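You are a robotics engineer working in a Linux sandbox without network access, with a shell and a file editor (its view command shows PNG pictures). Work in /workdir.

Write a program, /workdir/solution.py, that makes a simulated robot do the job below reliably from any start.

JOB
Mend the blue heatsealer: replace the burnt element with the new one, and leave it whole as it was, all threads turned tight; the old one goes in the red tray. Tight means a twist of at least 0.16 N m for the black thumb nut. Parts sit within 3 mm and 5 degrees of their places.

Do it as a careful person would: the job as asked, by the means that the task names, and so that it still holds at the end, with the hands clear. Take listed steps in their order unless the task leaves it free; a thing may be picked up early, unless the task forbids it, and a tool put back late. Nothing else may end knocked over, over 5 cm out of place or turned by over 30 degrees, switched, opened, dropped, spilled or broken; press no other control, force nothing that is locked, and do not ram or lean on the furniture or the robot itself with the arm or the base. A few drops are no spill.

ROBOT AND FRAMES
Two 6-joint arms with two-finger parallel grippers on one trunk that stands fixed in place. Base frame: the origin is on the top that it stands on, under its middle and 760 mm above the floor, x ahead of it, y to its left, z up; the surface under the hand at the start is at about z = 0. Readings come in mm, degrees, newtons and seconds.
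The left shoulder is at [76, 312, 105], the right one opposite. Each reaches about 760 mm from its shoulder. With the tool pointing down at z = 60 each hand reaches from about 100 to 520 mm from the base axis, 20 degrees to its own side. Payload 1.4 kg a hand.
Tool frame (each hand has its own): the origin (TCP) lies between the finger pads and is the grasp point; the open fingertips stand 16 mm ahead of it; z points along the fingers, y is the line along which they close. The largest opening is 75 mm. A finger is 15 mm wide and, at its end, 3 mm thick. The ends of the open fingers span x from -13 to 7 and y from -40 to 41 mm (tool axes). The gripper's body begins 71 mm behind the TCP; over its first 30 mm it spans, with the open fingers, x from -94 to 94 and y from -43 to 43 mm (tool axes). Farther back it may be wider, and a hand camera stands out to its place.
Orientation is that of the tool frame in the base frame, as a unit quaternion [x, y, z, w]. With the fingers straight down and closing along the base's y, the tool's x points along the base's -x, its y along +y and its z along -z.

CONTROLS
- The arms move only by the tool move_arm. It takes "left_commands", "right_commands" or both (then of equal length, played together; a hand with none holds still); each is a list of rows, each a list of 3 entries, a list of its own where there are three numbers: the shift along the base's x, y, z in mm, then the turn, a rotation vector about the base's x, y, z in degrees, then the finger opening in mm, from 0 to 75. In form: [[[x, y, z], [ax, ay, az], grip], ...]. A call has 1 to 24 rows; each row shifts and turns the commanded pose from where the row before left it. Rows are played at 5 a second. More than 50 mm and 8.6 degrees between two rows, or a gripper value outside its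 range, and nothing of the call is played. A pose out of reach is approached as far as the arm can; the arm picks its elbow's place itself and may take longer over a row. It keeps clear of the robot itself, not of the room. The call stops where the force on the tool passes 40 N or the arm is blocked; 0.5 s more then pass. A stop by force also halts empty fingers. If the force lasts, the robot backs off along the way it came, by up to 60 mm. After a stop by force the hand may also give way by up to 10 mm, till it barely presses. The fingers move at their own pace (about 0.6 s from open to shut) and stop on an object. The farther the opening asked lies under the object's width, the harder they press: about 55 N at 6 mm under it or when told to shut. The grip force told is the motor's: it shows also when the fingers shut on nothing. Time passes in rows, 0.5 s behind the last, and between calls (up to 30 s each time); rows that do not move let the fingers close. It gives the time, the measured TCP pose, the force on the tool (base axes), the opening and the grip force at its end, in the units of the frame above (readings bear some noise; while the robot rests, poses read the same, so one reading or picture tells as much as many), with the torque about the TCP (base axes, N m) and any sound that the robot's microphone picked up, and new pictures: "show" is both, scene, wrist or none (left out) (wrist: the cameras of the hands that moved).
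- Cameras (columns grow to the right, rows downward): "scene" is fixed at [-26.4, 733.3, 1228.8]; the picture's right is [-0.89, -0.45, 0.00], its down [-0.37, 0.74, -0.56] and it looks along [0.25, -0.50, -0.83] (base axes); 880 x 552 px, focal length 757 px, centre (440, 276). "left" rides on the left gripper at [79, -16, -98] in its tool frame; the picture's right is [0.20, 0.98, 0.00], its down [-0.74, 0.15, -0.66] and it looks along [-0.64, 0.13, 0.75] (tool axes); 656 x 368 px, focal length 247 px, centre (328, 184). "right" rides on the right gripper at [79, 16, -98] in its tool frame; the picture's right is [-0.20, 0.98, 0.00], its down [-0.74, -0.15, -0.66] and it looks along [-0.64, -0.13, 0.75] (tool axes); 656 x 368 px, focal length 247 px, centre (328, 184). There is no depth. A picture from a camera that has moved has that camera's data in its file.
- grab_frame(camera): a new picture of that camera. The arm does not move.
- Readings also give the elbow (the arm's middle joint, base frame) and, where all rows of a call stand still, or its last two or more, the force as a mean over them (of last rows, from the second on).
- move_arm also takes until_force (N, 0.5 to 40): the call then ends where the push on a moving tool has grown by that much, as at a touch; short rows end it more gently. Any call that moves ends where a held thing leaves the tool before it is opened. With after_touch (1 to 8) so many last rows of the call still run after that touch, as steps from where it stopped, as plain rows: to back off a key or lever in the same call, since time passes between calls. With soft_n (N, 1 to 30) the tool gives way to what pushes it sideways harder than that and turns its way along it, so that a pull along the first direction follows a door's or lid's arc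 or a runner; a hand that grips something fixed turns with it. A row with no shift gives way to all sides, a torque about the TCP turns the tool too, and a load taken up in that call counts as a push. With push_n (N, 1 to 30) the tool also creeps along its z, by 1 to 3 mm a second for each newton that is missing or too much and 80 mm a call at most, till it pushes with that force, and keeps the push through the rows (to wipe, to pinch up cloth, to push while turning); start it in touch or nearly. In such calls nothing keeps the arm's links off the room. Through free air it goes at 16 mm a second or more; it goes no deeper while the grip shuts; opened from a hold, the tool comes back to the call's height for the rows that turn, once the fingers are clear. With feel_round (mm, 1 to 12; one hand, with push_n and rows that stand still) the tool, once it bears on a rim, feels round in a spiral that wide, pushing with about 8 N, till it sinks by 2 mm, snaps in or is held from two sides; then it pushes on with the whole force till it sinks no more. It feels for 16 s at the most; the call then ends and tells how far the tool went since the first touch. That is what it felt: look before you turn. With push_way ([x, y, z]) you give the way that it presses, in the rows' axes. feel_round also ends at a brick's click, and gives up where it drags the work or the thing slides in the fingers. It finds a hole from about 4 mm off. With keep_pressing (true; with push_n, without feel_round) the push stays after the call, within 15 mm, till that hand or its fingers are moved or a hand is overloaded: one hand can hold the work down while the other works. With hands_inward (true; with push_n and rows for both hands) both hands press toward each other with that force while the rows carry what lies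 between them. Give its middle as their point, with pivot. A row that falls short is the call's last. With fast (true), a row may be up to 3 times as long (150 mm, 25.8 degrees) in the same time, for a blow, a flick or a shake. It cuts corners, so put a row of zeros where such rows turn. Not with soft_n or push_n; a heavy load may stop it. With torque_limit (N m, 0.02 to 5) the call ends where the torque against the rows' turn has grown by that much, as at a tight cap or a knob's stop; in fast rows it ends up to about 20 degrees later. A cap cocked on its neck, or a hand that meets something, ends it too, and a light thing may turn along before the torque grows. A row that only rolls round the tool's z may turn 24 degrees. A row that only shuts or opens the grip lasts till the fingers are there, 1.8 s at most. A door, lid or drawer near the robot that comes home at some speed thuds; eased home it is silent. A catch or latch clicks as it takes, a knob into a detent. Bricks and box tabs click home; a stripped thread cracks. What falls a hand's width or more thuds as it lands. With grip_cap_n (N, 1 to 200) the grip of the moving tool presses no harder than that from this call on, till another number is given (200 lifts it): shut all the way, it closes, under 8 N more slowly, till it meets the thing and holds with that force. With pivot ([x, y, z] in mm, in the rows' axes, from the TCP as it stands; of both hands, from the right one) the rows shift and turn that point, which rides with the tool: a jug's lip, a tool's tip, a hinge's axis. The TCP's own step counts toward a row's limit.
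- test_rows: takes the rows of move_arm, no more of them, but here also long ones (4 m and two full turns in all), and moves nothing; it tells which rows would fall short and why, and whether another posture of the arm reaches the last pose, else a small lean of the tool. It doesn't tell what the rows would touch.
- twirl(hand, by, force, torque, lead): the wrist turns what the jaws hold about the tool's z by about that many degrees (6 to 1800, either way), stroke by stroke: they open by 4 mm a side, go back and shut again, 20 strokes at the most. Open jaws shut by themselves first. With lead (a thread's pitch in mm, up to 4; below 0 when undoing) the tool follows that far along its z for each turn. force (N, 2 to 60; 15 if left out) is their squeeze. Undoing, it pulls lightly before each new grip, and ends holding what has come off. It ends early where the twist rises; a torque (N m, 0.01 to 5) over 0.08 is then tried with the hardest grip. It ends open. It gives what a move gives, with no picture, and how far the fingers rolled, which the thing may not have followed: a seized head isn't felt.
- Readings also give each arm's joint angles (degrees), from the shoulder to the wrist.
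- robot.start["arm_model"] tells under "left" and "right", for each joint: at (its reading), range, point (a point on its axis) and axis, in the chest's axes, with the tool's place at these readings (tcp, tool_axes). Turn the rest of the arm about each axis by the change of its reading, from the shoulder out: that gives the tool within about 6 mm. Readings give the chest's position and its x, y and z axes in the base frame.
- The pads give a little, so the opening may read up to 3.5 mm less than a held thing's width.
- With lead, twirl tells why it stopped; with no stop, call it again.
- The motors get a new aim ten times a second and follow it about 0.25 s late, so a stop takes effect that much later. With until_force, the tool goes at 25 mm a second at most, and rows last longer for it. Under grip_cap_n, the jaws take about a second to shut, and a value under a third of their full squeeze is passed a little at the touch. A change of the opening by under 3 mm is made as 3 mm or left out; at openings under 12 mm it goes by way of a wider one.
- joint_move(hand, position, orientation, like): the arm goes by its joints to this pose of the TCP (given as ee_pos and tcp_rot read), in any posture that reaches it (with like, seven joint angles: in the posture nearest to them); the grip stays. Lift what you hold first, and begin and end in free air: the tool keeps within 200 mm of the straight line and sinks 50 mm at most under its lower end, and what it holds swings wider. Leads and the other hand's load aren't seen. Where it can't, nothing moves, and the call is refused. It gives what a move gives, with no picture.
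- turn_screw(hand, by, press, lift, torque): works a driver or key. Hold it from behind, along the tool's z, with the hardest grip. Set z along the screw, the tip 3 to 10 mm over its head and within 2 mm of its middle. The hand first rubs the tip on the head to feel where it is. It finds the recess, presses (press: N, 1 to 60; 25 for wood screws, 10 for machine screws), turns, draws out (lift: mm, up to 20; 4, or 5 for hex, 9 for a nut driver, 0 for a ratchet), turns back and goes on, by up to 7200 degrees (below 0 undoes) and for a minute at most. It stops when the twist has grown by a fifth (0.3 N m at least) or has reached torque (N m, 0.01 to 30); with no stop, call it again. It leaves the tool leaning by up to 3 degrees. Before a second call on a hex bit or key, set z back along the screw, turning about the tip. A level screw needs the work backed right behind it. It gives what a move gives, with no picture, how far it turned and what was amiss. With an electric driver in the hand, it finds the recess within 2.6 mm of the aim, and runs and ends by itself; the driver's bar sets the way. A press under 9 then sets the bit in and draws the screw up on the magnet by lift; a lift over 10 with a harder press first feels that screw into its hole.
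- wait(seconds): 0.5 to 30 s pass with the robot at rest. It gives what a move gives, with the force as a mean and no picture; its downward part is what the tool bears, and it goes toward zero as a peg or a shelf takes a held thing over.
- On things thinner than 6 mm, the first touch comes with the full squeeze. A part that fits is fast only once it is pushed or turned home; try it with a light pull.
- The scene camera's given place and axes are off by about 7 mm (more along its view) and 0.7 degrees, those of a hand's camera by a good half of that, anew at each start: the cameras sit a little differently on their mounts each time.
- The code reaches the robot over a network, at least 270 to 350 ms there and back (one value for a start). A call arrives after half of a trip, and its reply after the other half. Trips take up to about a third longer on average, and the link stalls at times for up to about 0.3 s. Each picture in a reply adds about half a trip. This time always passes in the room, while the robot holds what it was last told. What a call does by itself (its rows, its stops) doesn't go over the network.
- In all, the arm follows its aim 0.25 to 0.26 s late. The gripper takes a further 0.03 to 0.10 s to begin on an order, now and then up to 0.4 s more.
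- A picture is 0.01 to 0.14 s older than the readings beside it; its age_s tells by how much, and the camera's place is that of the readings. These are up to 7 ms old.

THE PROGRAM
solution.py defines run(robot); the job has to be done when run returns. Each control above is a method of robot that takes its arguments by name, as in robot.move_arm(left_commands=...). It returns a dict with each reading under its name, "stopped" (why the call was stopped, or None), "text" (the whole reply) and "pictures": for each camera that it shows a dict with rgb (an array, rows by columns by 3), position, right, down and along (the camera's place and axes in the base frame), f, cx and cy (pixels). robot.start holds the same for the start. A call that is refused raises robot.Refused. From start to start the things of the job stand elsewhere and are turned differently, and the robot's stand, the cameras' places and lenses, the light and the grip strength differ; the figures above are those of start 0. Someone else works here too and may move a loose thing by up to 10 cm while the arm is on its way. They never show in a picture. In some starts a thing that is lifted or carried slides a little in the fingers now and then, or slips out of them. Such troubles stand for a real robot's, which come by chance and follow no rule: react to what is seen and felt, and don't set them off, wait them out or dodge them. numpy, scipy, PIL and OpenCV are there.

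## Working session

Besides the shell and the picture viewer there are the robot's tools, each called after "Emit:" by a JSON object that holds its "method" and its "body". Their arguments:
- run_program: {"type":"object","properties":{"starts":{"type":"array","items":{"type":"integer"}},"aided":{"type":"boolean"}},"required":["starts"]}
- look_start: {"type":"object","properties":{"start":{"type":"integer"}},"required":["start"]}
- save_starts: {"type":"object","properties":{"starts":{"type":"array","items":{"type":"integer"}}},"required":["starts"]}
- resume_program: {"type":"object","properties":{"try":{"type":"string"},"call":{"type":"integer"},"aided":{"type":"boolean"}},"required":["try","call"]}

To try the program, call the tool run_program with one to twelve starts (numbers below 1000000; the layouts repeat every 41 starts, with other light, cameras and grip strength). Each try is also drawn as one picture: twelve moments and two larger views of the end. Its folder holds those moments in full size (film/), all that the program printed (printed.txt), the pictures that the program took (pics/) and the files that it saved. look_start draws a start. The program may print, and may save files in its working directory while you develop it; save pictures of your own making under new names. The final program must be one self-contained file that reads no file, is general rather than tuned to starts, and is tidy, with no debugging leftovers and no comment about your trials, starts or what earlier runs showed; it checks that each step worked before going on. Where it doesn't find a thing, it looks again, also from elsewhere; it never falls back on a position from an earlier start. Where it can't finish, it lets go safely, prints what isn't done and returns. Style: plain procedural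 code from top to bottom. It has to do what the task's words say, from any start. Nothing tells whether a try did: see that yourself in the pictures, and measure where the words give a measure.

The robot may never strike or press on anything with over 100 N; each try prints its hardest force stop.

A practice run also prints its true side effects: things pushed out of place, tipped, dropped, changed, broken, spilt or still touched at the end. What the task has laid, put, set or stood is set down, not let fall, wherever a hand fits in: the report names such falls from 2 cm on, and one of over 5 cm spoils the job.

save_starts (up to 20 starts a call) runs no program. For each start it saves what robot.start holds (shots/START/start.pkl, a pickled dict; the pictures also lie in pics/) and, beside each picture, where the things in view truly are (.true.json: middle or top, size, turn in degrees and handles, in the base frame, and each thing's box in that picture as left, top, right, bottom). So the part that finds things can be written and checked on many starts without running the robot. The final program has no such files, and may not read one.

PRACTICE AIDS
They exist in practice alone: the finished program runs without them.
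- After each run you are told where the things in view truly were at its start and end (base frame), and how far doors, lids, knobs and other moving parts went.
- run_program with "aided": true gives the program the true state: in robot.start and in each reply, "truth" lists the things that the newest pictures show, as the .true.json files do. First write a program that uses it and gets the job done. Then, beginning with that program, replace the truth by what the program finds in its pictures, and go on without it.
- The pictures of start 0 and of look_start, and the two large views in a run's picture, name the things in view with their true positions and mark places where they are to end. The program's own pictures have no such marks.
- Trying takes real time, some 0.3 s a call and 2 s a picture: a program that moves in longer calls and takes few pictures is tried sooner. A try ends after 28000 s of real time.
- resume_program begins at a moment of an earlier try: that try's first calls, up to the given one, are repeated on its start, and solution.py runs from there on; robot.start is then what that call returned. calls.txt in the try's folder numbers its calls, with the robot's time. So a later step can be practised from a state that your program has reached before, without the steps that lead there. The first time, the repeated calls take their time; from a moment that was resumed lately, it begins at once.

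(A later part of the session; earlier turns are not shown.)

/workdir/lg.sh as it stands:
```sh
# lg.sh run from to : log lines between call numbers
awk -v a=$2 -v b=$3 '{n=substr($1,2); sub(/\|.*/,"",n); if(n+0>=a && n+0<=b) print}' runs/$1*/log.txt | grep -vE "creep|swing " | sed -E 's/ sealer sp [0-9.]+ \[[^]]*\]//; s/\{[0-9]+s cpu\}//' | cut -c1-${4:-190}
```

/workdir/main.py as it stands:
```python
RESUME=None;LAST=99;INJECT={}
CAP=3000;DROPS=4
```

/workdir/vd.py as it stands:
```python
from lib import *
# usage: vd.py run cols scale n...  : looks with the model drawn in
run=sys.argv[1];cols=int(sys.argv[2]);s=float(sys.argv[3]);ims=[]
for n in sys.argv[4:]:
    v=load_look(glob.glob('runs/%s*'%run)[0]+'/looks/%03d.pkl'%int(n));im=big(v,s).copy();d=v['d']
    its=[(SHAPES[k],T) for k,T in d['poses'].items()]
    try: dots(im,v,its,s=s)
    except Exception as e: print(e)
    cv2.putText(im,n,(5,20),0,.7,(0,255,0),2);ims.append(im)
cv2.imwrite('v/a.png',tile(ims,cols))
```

View /workdir/v/a.png

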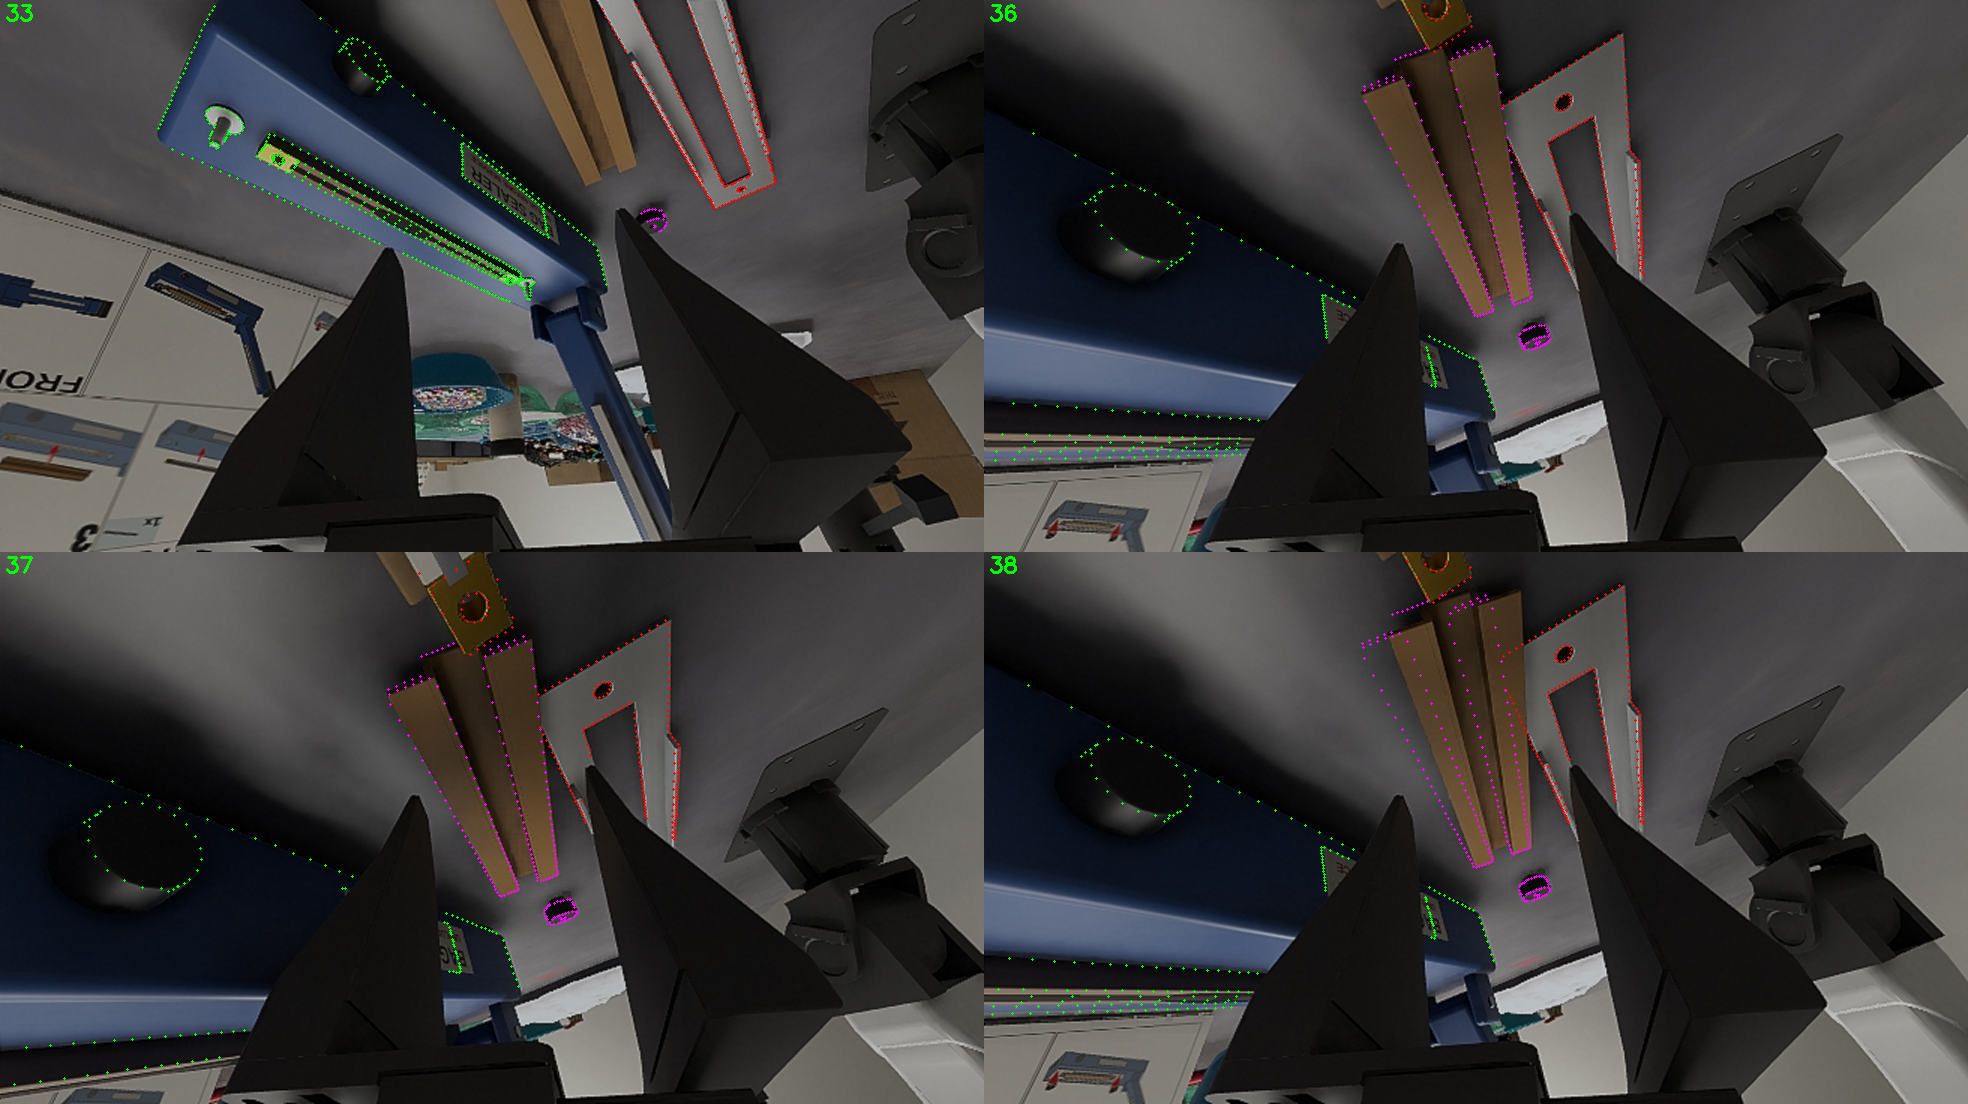

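```bash
cd /workdir && sh lg.sh 047_start234 165 176; python vd.py 047_start234 2 1.5 $(grep -E "^\[(169|171|173|175)\|.*look" runs/047_start234/log.txt | awk '{print $3}' | head -4); grep -E "^23[0-4] " runs/047_start230/joints.txt | cut -c1-220
```

```text
[165|382] ## INJECT drop frame 4/20 (13.5 25.2 104.8|0.3 1.2 -0.2)
[167|385] ## trouble: the frame slipped out of the fingers
[169|388]   look 30 0.75 n381
[169|388]     SEARCH frame (-85.4 -112.6 59.7|18.8 24.8 -52.1) [([292.0, 102.0, 25.0], -93.0, 77)] 
[171|397]   look 31 1.00 n57
[171|397]     SEARCH frame (-80.9 -141.0 52.6|-30.2 14.8 -157.7) [([292.0, 102.0, 25.0], -93.0, 77)] 
[173|406]   look 32 0.92 n328
[173|406]     SEARCH frame None [([292.0, 102.0, 25.0], -93.0, 77)] 
[175|415]   look 33 0.87 n325
[175|415]     SEARCH frame None [([292.0, 102.0, 25.0], -93.0, 77)] 
230 0 1 1 43.146 45.912 44.332 76.245 75.245 -41.636 43.409 46.55 42.474 77.334 75.096 -41.793 43.295 46.223 42.448 77.584 75.134 -41.772 -0.018 -0.177 -0.229 -0.025 -0.118 0.005 -2.3 -2.1 -0.9
231 0 1 0 43.295 46.223 42.448 77.584 75.134 -41.772 43.409 46.55 42.474 77.334 75.096 -41.793 43.318 46.078 43.103 76.817 75.259 -41.647 -0.018 -0.177 -0.026 -0.025 -0.118 0.005 1.2 1.5 0.6
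233 0 1 0 43.268 46.366 42.911 77.081 75.144 -41.65 43.409 46.55 42.474 77.334 75.096 -41.793 43.291 46.38 42.885 77.108 75.15 -41.714 -0.018 -0.177 -0.026 -0.025 -0.118 0.005 -0.3 0.2 -0.6
234 0 1 0 43.291 46.38 42.885 77.108 75.15 -41.714 43.409 46.55 42.474 77.334 75.096 -41.793 43.308 46.375 42.893 77.1 75.154 -41.697 -0.018 -0.177 -0.026 -0.025 -0.118 0.005 -0.6 0.1 -0.6
```

View /workdir/v/a.png

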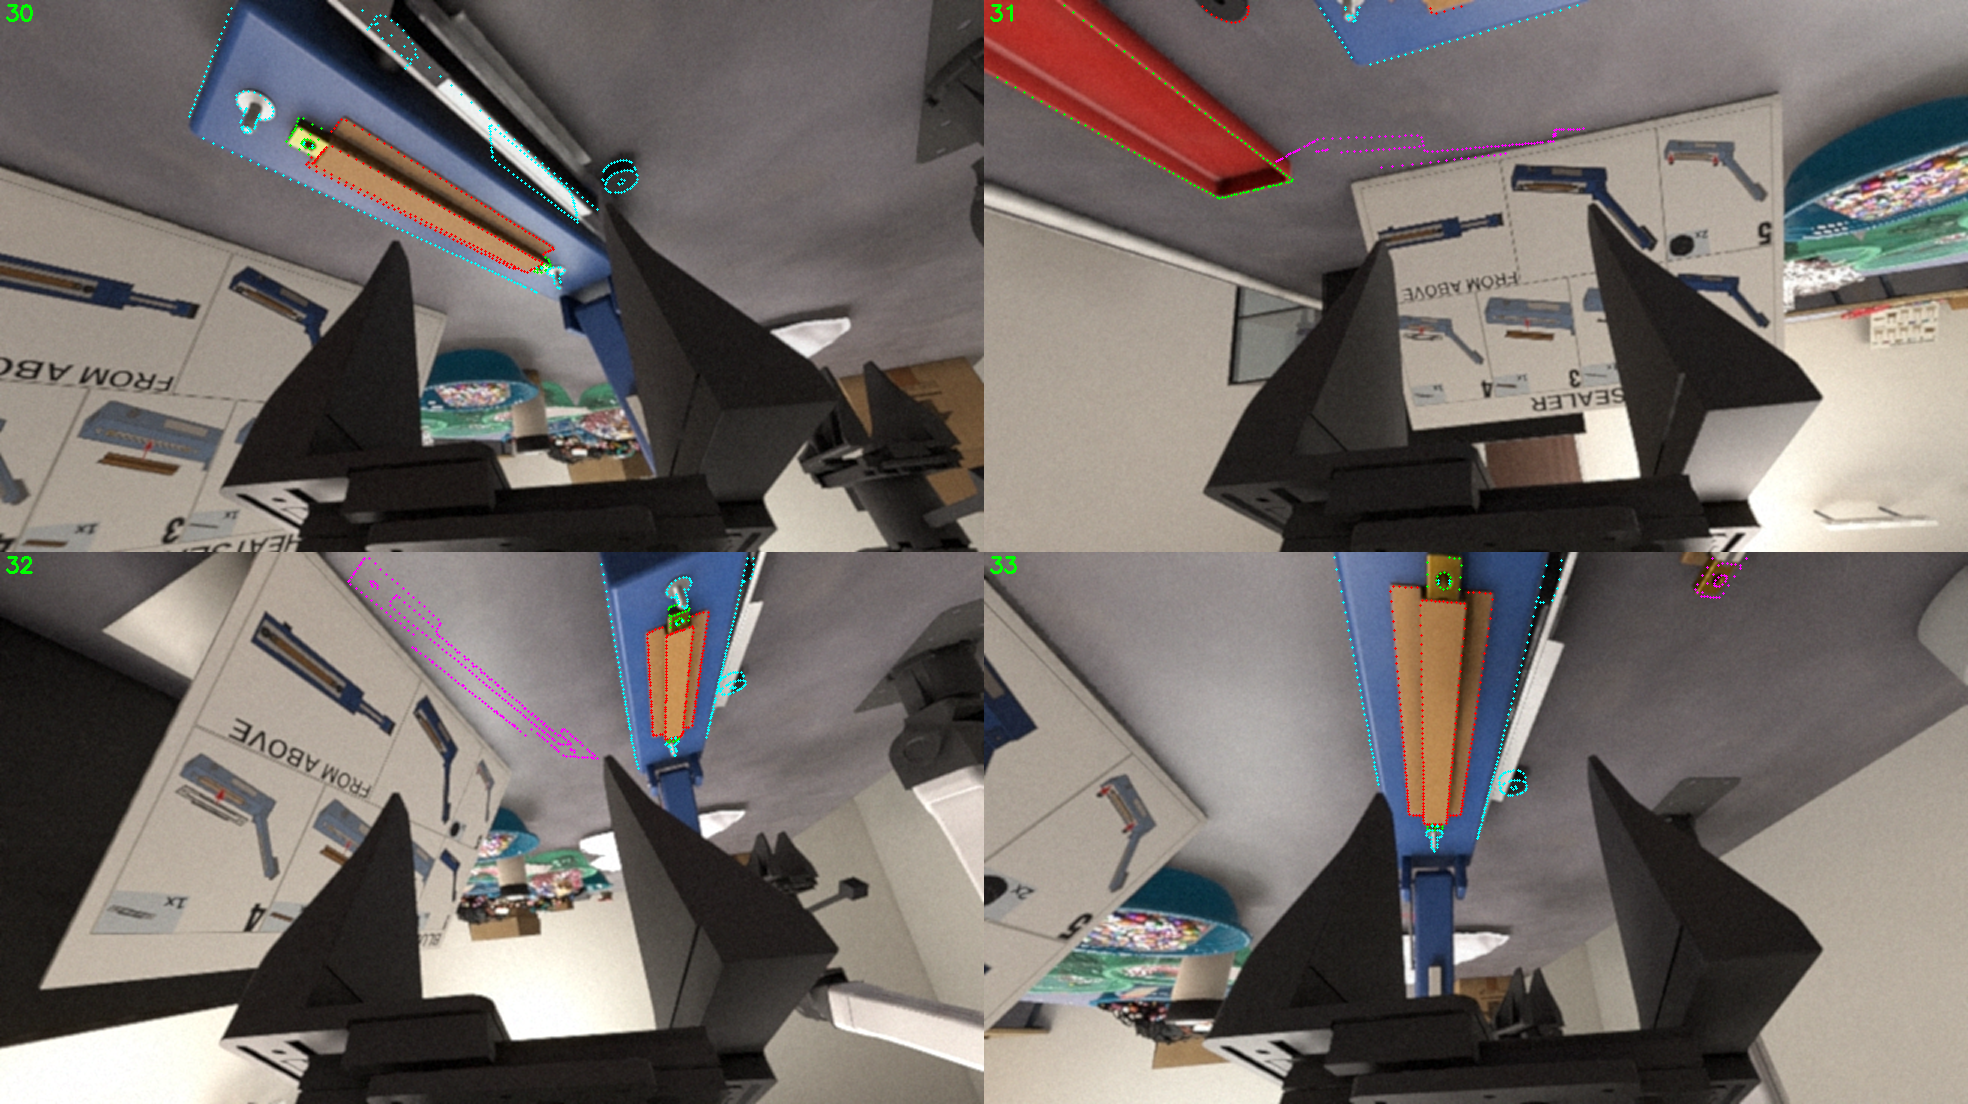

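```bash
cd /workdir; wc -l src/*.py dev.py main.py; cat src/a_geom.py src/b_model.py src/d_arm.py
```

```text
    83 src/a_geom.py
   149 src/b_model.py
   232 src/c_vision.py
   103 src/c_z_search.py
   240 src/d_arm.py
   174 src/e_plan.py
   268 src/e_see.py
   411 src/f_handle.py
   128 src/g_nut.py
   207 src/h_job.py
   164 dev.py
     2 main.py
  2161 total
"""Mend the blue heatsealer: swap its burnt element for the new one.

The hand cameras are matched against edge models of the sealer and its parts. That gives the
parts' poses and, from the sealer, the gap between each arm's readings and its true pose.
Lengths are in mm and angles in degrees. A pose is a 4 x 4 matrix in the base frame. A twist is
a shift and a rotation vector about a given point.
"""
from itertools import product

import cv2
import numpy as np
from scipy.spatial.distance import cdist
from scipy.spatial.transform import Rotation

EX, EY, EZ = np.eye(3)
ORIGIN = np.zeros(3)


class Trouble(Exception):
    """A step did not work."""


# ---------------------------------------------------------------- geometry

def rot(vector):
    return cv2.Rodrigues(np.radians(np.asarray(vector, float)))[0]


def rotvec(R):
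    return Rotation.from_matrix(R).as_rotvec(degrees=True)


def pose(place=ORIGIN, R=np.eye(3)):
    T = np.eye(4)
    T[:3, :3], T[:3, 3] = R, place
    return T


def flat(x, y, z=0.0, yaw=0.0):
    return pose((x, y, z), rot(EZ * yaw))


def inv(T):
    return pose(-T[:3, :3].T @ T[:3, 3], T[:3, :3].T)


def apply(T, points):
    return np.asarray(points) @ T[:3, :3].T + T[:3, 3]


def unit(v):
    return v / np.maximum(np.linalg.norm(v, axis=-1, keepdims=True), 1e-9)


def twist(x, centre):
    R = rot(x[3:])
    return pose(centre + x[:3] - R @ centre, R)


def gap(A, B):
    """The twist about B's origin that takes pose B to pose A."""
    return np.r_[A[:3, 3] - B[:3, 3], rotvec(A[:3, :3] @ B[:3, :3].T)]


def raised(T, height):
    return pose(EZ * height) @ T


def level(T):
    return flat(*T[:3, 3], yaw_of(T))


def yaw_of(T):
    return np.degrees(np.arctan2(T[1, 0], T[0, 0]))


def tilt_of(T):
    return np.degrees(np.arccos(np.clip(T[2, 2], -1, 1)))


def wrap(angle, period=360.0):
    return (angle + period / 2) % period - period / 2

# ---------------------------------------------------------------- shapes
# An edge sample is a row: point, tangent, the normals of its two faces, radius of its rounding.
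# A solid hides edges: a box or an upright cylinder, given by its lowest and highest corner.
# Marks are points of a known tint. A part's origin is in the middle of its underside.

def line(a, b, n1, n2, radius=0.0, step=4.0):
    a, b = np.array(a, float), np.array(b, float)
    count = max(3, int(np.linalg.norm(b - a) / step))
    along = (np.arange(count)[:, None] + 0.5) / count
    return np.c_[a + (b - a) * along, np.tile(np.r_[unit(b - a), n1, n2, radius], (count, 1))]


def ring(centre, radius, count, facing=EZ, outward=1):
    angle = np.arange(count) * 2 * np.pi / count
    out = np.c_[np.cos(angle), np.sin(angle), 0 * angle]
    return np.c_[centre + radius * out, np.cross(EZ, out), np.tile(facing, (count, 1)), outward * out, 0 * angle]


def rectangle(x, y, z, facing=EZ, outward=1):
    return np.concatenate([np.r_[line((-x, s * y, z), (x, s * y, z), facing, outward * s * EY),
                                 line((s * x, -y, z), (s * x, y, z), facing, outward * s * EX, step=1.5)]
                           for s in (-1, 1)])


def shaft(x, radius, low, high):
    return np.concatenate([line((x, 0, low), (x, 0, high), a * EX, b * EY, radius, 1.5)
                           for a in (-1, 1) for b in (-1, 1)])


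def grid(xs, ys, zs):
    return np.stack(np.meshgrid(xs, ys, zs), -1).reshape(-1, 3).astype(float)


def box(x, y, low, high, x0=0.0, y0=0.0):
    return "box", np.array([x0 - x, y0 - y, low]), np.array([x0 + x, y0 + y, high])


def cylinder(radius, low, high, x0=0.0):
    return ("cylinder",) + box(radius, radius, low, high, x0)[1:]


def shape(edges, solids, marks):
    low, high = np.min([s[1] for s in solids], 0), np.max([s[2] for s in solids], 0)
    return {"edges": np.concatenate(edges), "solids": solids, "marks": marks, "low": low, "high": high,
            "skin": grid(*[np.linspace(a, b, 2 + int((b - a) / 14)) for a, b in zip(low, high)])}


STUD_X, PIN_X, DECK, TRAY_FLOOR, REST_TOP = 114.0, 90.0, 60.0, 4.0, 14.0
DIAL = np.array([-78, 46, 30.8])


def body_shape():
    """x runs toward the hinge and y toward the label; the origin is on the table under the element."""
    r = 5.6
    x0, x1, y, low, high = -132.9 + r, 195.5 - r, 40.1 - r, 4.4 + r, DECK - r
    edges = [line((x0, -y, high), (x0, y, high), EZ, -EX, r, 3), line((x0, -y, low), (x0, y, low), -EZ, -EX, r),
             line((x1, -y, low), (x1, y, low), -EZ, EX, r)]
    solids = [box(162, 38.3, 6, 58.3, 31), box(158, 34.5, 50, DECK, 31), box(20, 30, DECK, 100, 172)]
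    for s in (-1, 1):
        stud, pin = s * STUD_X, s * PIN_X
        edges += [line((x0, s * y, high), (140, s * y, high), EZ, s * EY, r),
                  line((x0, s * y, low), (x1, s * y, low), -EZ, s * EY, r, 8),
                  line((x0, s * y, low), (x0, s * y, high), -EX, s * EY, r, 3),
                  line((x1, s * y, low), (x1, s * y, high), EX, s * EY, r, 5),
                  ring((stud, 0, 62), 7, 20), shaft(stud, 2.45, 65, 75.5), ring((stud, 0, 77.5), 1.5, 8),
                  shaft(pin, 1.9, 60.5, 69.5)]
        solids.append(cylinder(2.3, DECK, 77.5, stud))
    label, socket = pose((44.1, 40.3, 30.8), rot(-90 * EX)), pose((-133.1, 0, 27.3), rot(-90 * EY))
    dial = pose(DIAL - 6 * EY, rot(-90 * EX))
    for T, rows in ((label, rectangle(47.2, 15.4, 0)), (socket, rectangle(9.9, 13.4, 0)),
                    (dial, np.r_[ring((0, 0, 11.5), 11, 20), shaft(0, 11, 3, 10)])):
        if T is not dial:
            rows[:, 9:12] = EZ
        edges.append(np.c_[apply(T, rows[:, :3]), (rows[:, 3:12].reshape(-1, 3) @ T[:3, :3].T).reshape(-1, 9), rows[:, 12]])
    return shape(edges, solids, {"blue": np.r_[grid(range(-125, 151, 25), (-33, 33), [DECK]), grid([-132], (-28, 28), (15, 45))]})


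def frame_shape():
    edges, solids = [rectangle(100, 10.1, 3, outward=-1), rectangle(100, 10.1, 0, -EZ, 0), rectangle(127, 24, 0, -EZ, 0)], []
    for s in (-1, 1):
        edges += [line((s * 127, -24, 3), (s * 127, 24, 3), EZ, s * EX, step=2.5),
                  line((-70, s * 24, 11.7), (70, s * 24, 11.7), EZ, s * EY),
                  line((-70, s * 21.9, 11.7), (70, s * 21.9, 11.7), EZ, -s * EY, step=8),
                  ring((s * STUD_X, 0, 3), 3.1, 12, outward=-1), ring((s * STUD_X, 0, 0), 3.1, 12, -EZ, 0)]
        for e in (-1, 1):
            edges += [line((e * 70, s * 24, 3), (e * 127, s * 24, 3), EZ, s * EY),
                      line((e * 69.7, s * 24, 3), (e * 69.7, s * 24, 11.7), e * EX, s * EY, step=2)]
        solids += [box(70, 1.1, 0, 11.7, 0, s * 22.9), box(127, 6.95, 0, 3, 0, s * 17.05),
                   box(13.5, 24, 0, 3, s * 113.5)]
    return shape(edges, solids, {"plain": grid(range(-120, 121, 30), (-16, 16), [3])})


def cover_shape():
    edges = [rectangle(84, 8.6, 10)]
    for s in (-1, 1):
        edges += [line((-84, s * 19.9, 2), (84, s * 19.9, 2), EZ, s * EY)]
        edges += [line((-84, s * y, 0), (84, s * y, 0), -EZ, -EZ, step=6) for y in (6.6, 19.9)]
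        for e in (-1, 1):
            edges += [line((e * 84, s * 8.6, 2), (e * 84, s * 19.9, 2), EZ, e * EX, step=2),
                      line((e * 84, s * 6.6, 0), (e * 84, s * 19.9, 0), -EZ, -EZ, step=2)]
    return shape(edges, [box(84, 8.6, 0, 10), box(84, 19.9, 0, 2)], {"warm": grid(range(-78, 79, 26), (-14, 0, 14), [2])})


def element_shape(marks):
    edges = [rectangle(97.8, 5.9, 7.4), rectangle(97.8, 5.9, 0, -EZ)]
    for s in (-1, 1):
        edges += [ring((s * PIN_X, 0, 7.4), 2.75, 12, outward=-1), ring((s * PIN_X, 0, 0), 2.75, 12, -EZ, -1),
                  line((s * 82.3, -5.9, 7.4), (s * 82.3, 5.9, 7.4), EZ, EZ, step=2),
                  line((-80, s * 2, 7.7), (80, s * 2, 7.7), EZ, EZ, step=8)]
        edges += [line((s * 97.8, e * 5.9, 0), (s * 97.8, e * 5.9, 7.4), s * EX, e * EY, step=2) for e in (-1, 1)]
    return shape(edges, [box(97.8, 5.9, 0, 7.4)], dict(marks, warm=grid((-95, -85, 85, 95), (-3, 3), [7.4])))


def nut_shape():
    edges = [ring((0, 0, 16), 12.25, 32), ring((0, 0, 5.3), 12.25, 32, -EZ), shaft(0, 12.4, 6, 15),
             ring((0, 0, 16), 2.55, 12, outward=-1), ring((0, 0, 0), 2.55, 12, -EZ, -1),
             ring((0, 0, 0), 6.5, 20, -EZ, 0), shaft(0, 6.5, 0.5, 4.5)]
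    inside = np.concatenate([ring((0, 0, z), radius, 10)[:, :3] for radius, z in ((10.5, 8), (10.5, 13.5), (6, 11))])
    return shape(edges, [cylinder(12.25, 5.3, 16), cylinder(6.5, 0, 5.3)], {"plain": inside, "black": inside})


def tray_shape():
    solids = [box(123, 40.5, 1, TRAY_FLOOR)]
    for s in (-1, 1):
        solids += [box(124, 1, 3, 21, 0, s * 40.5), box(1, 41.5, 3, 21, s * 123)]
    return shape([rectangle(124, 41.5, 21)], solids, {"red": grid(range(-115, 116, 23), (-34, 34), [20])})


TRAY_HULL = np.r_[grid((-125, 125), (-35, 35), (3, 21)), grid((-118, 118), (-42.5, 42.5), (3, 21))]
RIBBON = grid(range(-70, 71, 20), [0], [7.4])
SHAPES = {"sealer": body_shape(), "tray": tray_shape(), "cover": cover_shape(), "frame": frame_shape(),
          "burnt element": element_shape({"dark": RIBBON}), "new element": element_shape({"pale": RIBBON + 3.8 * EY}),
          "end nut": nut_shape(), "hinge nut": nut_shape()}
SEATS = {"burnt element": flat(0, 0, DECK), "new element": flat(0, 0, DECK), "cover": flat(0, 0, DECK),
         "frame": flat(0, 0, DECK + 2), "end nut": flat(-STUD_X, 0, DECK + 5), "hinge nut": flat(STUD_X, 0, DECK + 5)}
NUTS = ("end nut", "hinge nut")
# Where a part is gripped: its width there, and the grasp point's height and place along it.
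GRIPS = {"frame": (48, 18.5, -50), "cover": (17, 20, -45), "burnt element": (12, 18.3, -45),
         "new element": (12, 18.3, -45), "end nut": (24.5, 23.5, 0), "hinge nut": (24.5, 23.5, 0)}

# The outlines of the right hand's shut fingers as its camera sees them, and that camera's mount,
# in the tool frame. The left hand is the mirror image.
FINGERS = (np.array([[4.71, -25.37, -64.17], [6.81, -23.08, -49.73], [6.56, -7.8, -12.49], [6.37, -3.14, 14.93],
                     [5.56, -0.56, 14.81], [-6.05, -0.04, 13.17], [-48.35, -2.47, -34.11]]),
           np.array([[-57.63, 2.34, -45.32], [-9.05, -0.79, 9.75], [4.55, -0.19, 16.2], [6.26, 2.29, 15.25],
                     [6.35, 7.22, -12.55], [6.31, 24.94, -54.71], [6.17, 24.97, -62.33], [-41.98, 24.05, -63.06]]))
MOUNT = pose((78.62, 16.3, -98.21), rot((-29.499, -36.235, 96.816)))



# ---------------------------------------------------------------- arms
# A hand's joints are kept as its readings give them. The true tool pose is the read one plus an
# error that is learnt from the pictures as a Gaussian process over the joints.

JOINTS = [0, 1, 3, 4, 5, 6]
FRICTION_LAG = np.array([0.28, 0.72, 0.62, 0.35, 0.32, 0.42])
JOINT_PLAY, JOINT_ERROR, FOOT_ERROR = 0.15, 2.0, np.array([10, 10, 10, 1.2, 1.2, 1.2])
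POSTURE = np.array([25.0, 25, 80, 70, 90, 0])
world = {}


def chain(arm, q):
    """The read tool pose at joints q, its rates by the joints, and a point on each joint's axis."""
    T, axes, points = pose(arm["chest"]), [], []
    for axis, point, turn in zip(arm["axes"], arm["points"], q - arm["zero"]):
        axes.append(T[:3, :3] @ axis)
        points.append(apply(T, point))
        T = T @ twist(np.r_[ORIGIN, axis * turn], point)
    T, axes, points = T @ arm["tool"], np.array(axes), np.array(points)
    return T, np.c_[np.radians(np.cross(axes, T[:3, 3] - points)), axes].T, points


def solve(arm, T, q):
    """Joints for a read pose, regardless of their limits; None where the arm is too short."""
    for _ in range(30):
        at, rates, _ = chain(arm, q)
        miss = gap(T, at)
        if np.abs(miss).max() < 0.005:
            return q
        step = np.linalg.solve(rates.T @ rates + 1e-4 * np.eye(6), rates.T @ miss)
        q = q + step * min(1.0, 25 / np.abs(step).max())
    return None


def error_terms(arm, q, play):
    T, rates, _ = chain(arm, q)
    lever = np.radians(np.cross(np.eye(3), T[:3, 3] - arm["foot"])).T
    foot = np.block([[np.eye(3), lever], [np.zeros((3, 3)), np.eye(3)]]) * FOOT_ERROR
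    tool = np.kron(np.diag([0.7, 0.3]), T[:3, :3])
    basis = np.c_[JOINT_ERROR * rates, foot, tool, 0.015 * rates * (q - POSTURE), 0.1 * rates * play]
    return {"q": q, "pose": T, "rates": rates, "basis": basis, "travel": arm["travel"] + np.abs(q - arm["q"])}


def error_kernel(a, b):
    joint = (0.12 ** 2 * np.exp(-((a["q"] - b["q"]) ** 2).sum() / 1800)
             + 0.08 ** 2 * np.exp(-np.abs(a["travel"] - b["travel"])))
    return a["basis"] @ b["basis"].T + (a["rates"] * joint) @ b["rates"].T


def arm_error(arm, q):
    terms = error_terms(arm, q, np.clip(arm["play"] + (q - arm["q"]) / JOINT_PLAY, -1, 1))
    return sum((error_kernel(terms, seen) @ seen["weight"] for seen in arm["seen"]), np.zeros(6)), terms


def true_pose(arm, q=None):
    error, terms = arm_error(arm, arm["q"] if q is None else q)
    return twist(error, terms["pose"][:3, 3]) @ terms["pose"]


def learn(arm, T, cov):
    """Take in that the tool truly is at pose T now."""
    new = error_terms(arm, arm["q"], arm["play"])
    new.update(error=gap(T, new["pose"]), noise=cov + np.diag([0.1] * 3 + [0.05] * 3) ** 2)
    seen = arm["seen"] = arm["seen"][:8] + arm["seen"][8:][-40:] + [new]
    K = np.block([[error_kernel(a, b) + (a["noise"] if a is b else 0) for b in seen] for a in seen])
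    arm["inverse"] = np.linalg.inv(K)
    for one, weight in zip(seen, (arm["inverse"] @ np.concatenate([s["error"] for s in seen])).reshape(-1, 6)):
        one["weight"] = weight


def doubt(arm):
    """Standard deviations of the tool's true pose."""
    terms = error_terms(arm, arm["q"], arm["play"])
    known = np.hstack([np.zeros((6, 0))] + [error_kernel(terms, seen) for seen in arm["seen"]])
    return np.sqrt(np.diag(error_kernel(terms, terms) - known @ arm["inverse"] @ known.T))


def bearing(arm, point):
    return np.degrees(np.arctan2(point[1] - arm["foot"][1], point[0] - arm["foot"][0]))


def joints_for(arm, T, margin=1.5, rounds=3):
    """Joint readings at which the tool truly is at pose T; None if that is out of reach."""
    way, sense = bearing(arm, T[:3, 3]), np.sign(arm["axes"][0, 2])
    heading = np.degrees(np.arctan2(-T[0, 1], T[1, 1]))
    q = solve(arm, T, np.r_[sense * way, POSTURE[1:5], sense * wrap(way - heading)])
    for _ in range(rounds):
        if q is None:
            return None
        error = arm_error(arm, q)[0]
        q = solve(arm, pose(T[:3, 3] - error[:3], rot(-error[3:]) @ T[:3, :3]), q)
    if q is None or (q < arm["range"][:, 0] + margin).any() or (q > arm["range"][:, 1] - margin).any():
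        return None
    return q


def take_readings(reply):
    for arm in world["arms"].values():
        hand = arm["hand"]
        T = pose(reply[hand + "_ee_pos"], Rotation.from_quat(reply[hand + "_tcp_rot"]).as_matrix())
        q = solve(arm, T, np.array(reply[hand + "_joint angles"])[JOINTS])
        step = q - arm.get("q", q)
        arm.update(q=q, opening=reply[hand + "_opening"], force=np.array(reply[hand + "_contact_force"]),
                   torque=np.array(reply[hand + "_torque"]), squeeze=reply[hand + "_grip_force"],
                   play=np.clip(arm["play"] + step / JOINT_PLAY, -1, 1), travel=arm["travel"] + np.abs(step))


def set_up(robot):
    world.clear()
    world.update(robot=robot, arms={}, poses={}, near={}, fallen=set(), jammed=set(), refuted=[], fixtures=[], turns={},
                 busy=None, fitted=["burnt element", "cover", "frame", "end nut", "hinge nut"])
    for hand in ("left", "right"):
        model, chest = robot.start["arm_model"][hand], np.array(robot.start["chest position"])
        axes, points = unit(np.array(model["axis"])[JOINTS]), np.array(model["point"])[JOINTS]
        tool = pose(model["tcp"], Rotation.from_matrix(np.array(model["tool_axes"]).T).as_matrix())
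        world["arms"][hand] = {
            "hand": hand, "chest": chest, "axes": axes, "points": points, "tool": tool, "foot": chest + points[0],
            "zero": np.array(model["at"])[JOINTS], "range": np.array(model["range"])[JOINTS], "seen": [],
            "play": np.zeros(6), "travel": np.zeros(6), "sag": np.zeros(6), "mount": mount_pose(hand, np.zeros(6)),
            "inverse": np.zeros((0, 0)), "barred": [], "grip": 75.0, "held": None, "hold": None}
    take_readings(robot.start)
    for arm in world["arms"].values():
        aim_here(arm)


def aim_here(arm):
    arm.update(command=arm["q"], aim=chain(arm, arm["q"])[0])


def send(arm, commands, grip=None, **options):
    """Play one row for each set of joint commands."""
    commands = np.clip(commands, arm["range"][:, 0] + 0.6, arm["range"][:, 1] - 0.6)
    grip = float(arm["grip"] if grip is None else grip)
    for first in range(0, len(commands), 24):
        rows, aim = [], arm["aim"]
        for command in commands[first:first + 24]:
            step = gap(chain(arm, command)[0], aim).round(1)
            aim = twist(step, aim[:3, 3]) @ aim
            rows.append([step[:3].tolist(), step[3:].tolist(), grip])
        reply = world["robot"].move_arm(**{arm["hand"] + "_commands": rows}, **options)
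        take_readings(reply)
        arm.update(command=command, aim=aim, grip=grip)
        short = "out of reach" in reply["text"]
        if reply["stopped"] or short:
            aim_here(arm)
        check_hold(arm, reply["stopped"] or "")
        if short and np.abs(command - arm["q"]).max() > 6:
            arm["barred"].append(commands[-1])
            raise Trouble("the %s hand fell short" % arm["hand"])
        if reply["stopped"]:
            break
    return reply


def check_hold(arm, stop):
    name = arm["held"]
    if name:
        note(name, true_pose(arm) @ arm["hold"])
        if "left the tool" in stop or arm["opening"] < arm["width"] - 5:
            arm["held"] = None
            world["fallen"].add(name)
            forget(name)
            raise Trouble("the %s slipped out of the fingers" % name)


def lead(arm, stops, last, pace, turn):
    """Commands from last through the joint stops, leading by what friction holds each joint back."""
    commands, lag = [], last - stops[0]
    for start, stop in zip(stops, stops[1:]):
        way = stop - start
        lag = np.where(np.abs(way) > 0.1, arm["sag"] + np.sign(way) * FRICTION_LAG * np.minimum(0.5 + np.abs(way), 0.9), lag)
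        move = chain(arm, (start + stop) / 2)[1] @ (stop + lag - last)
        count = int(1 + max(np.linalg.norm(move[:3]) / pace, np.linalg.norm(move[3:]) / turn))
        commands += list(np.linspace(last, stop + lag, count + 1)[1:])
        last = commands[-1]
    return commands


def drive(arm, stops, pace=35.0, free=True, **options):
    """Go through the joint stops. A move through free air also shows how far the joints sag."""
    stops = [arm["q"], *stops]
    reply = send(arm, lead(arm, stops, arm["command"], pace, min(7.0, pace / 3)), **options)
    if reply["stopped"]:
        arm["barred"].append(stops[-1])
        raise Trouble("the %s arm was stopped on its way" % arm["hand"])
    if free:
        moved = np.abs(stops[-1] - stops[-2]) > 1
        arm["sag"] = np.clip(arm["sag"] + 0.25 * moved * np.clip(stops[-1] - arm["q"], -1, 1), -1.5, 1.5)
    return reply


def hand_pose(place, heading, pitch=0.0):
    """Fingers down, the camera looking toward heading; pitch leans the fingers toward heading."""
    return pose(place, rot(EZ * heading) @ rot(-EY * pitch) @ np.diag([-1.0, 1, -1]))


def reach(arm, T, margin=1.5):
    q = joints_for(arm, T, margin)
    if q is None:
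        raise Trouble("the %s hand cannot reach where it has to" % arm["hand"])
    return q


def go(arm, *poses, **options):
    return drive(arm, [reach(arm, T) for T in poses], **options)


def rise(arm, height):
    """Lift the hand, which leans a little if the wrist comes to its stop."""
    drive(arm, [reach(arm, raised(true_pose(arm), height), -20)], pace=12, free=False)


def settle(arm, T, within=0.5, height=1.0, points=ORIGIN[None], rounds=25):
    """Creep to pose T until the given points of the tool are within so many mm of their places."""
    for _ in range(rounds):
        miss = apply(true_pose(arm), points) - apply(T, points)
        if np.linalg.norm(miss[:, :2], axis=1).max() < within and np.abs(miss[:, 2]).max() < height:
            return True
        way, lag = reach(arm, T) - arm["q"], arm["command"] - arm["q"] - arm["sag"]
        slack = (np.abs(way) > 0.06) & (lag * np.sign(way) < 0.6 * FRICTION_LAG)
        lag = np.where(slack, 0.6 * FRICTION_LAG * np.sign(way), np.clip(lag, -2 * FRICTION_LAG, 2 * FRICTION_LAG))
        send(arm, [arm["q"] + arm["sag"] + lag + 0.7 * np.clip(way, -2, 2)])
    return False


def set_grip(arm, opening):
    return send(arm, [arm["command"]], opening)


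def snapshot(arm):
    return send(arm, [arm["command"]], show="wrist")["pictures"][arm["hand"]]


def look(arm):
    view = make_view(snapshot(arm), true_pose(arm) @ arm["mount"])
    view["mask"] = finger_mask(arm["hand"], view, arm["mount"], arm["opening"])
    return view
```

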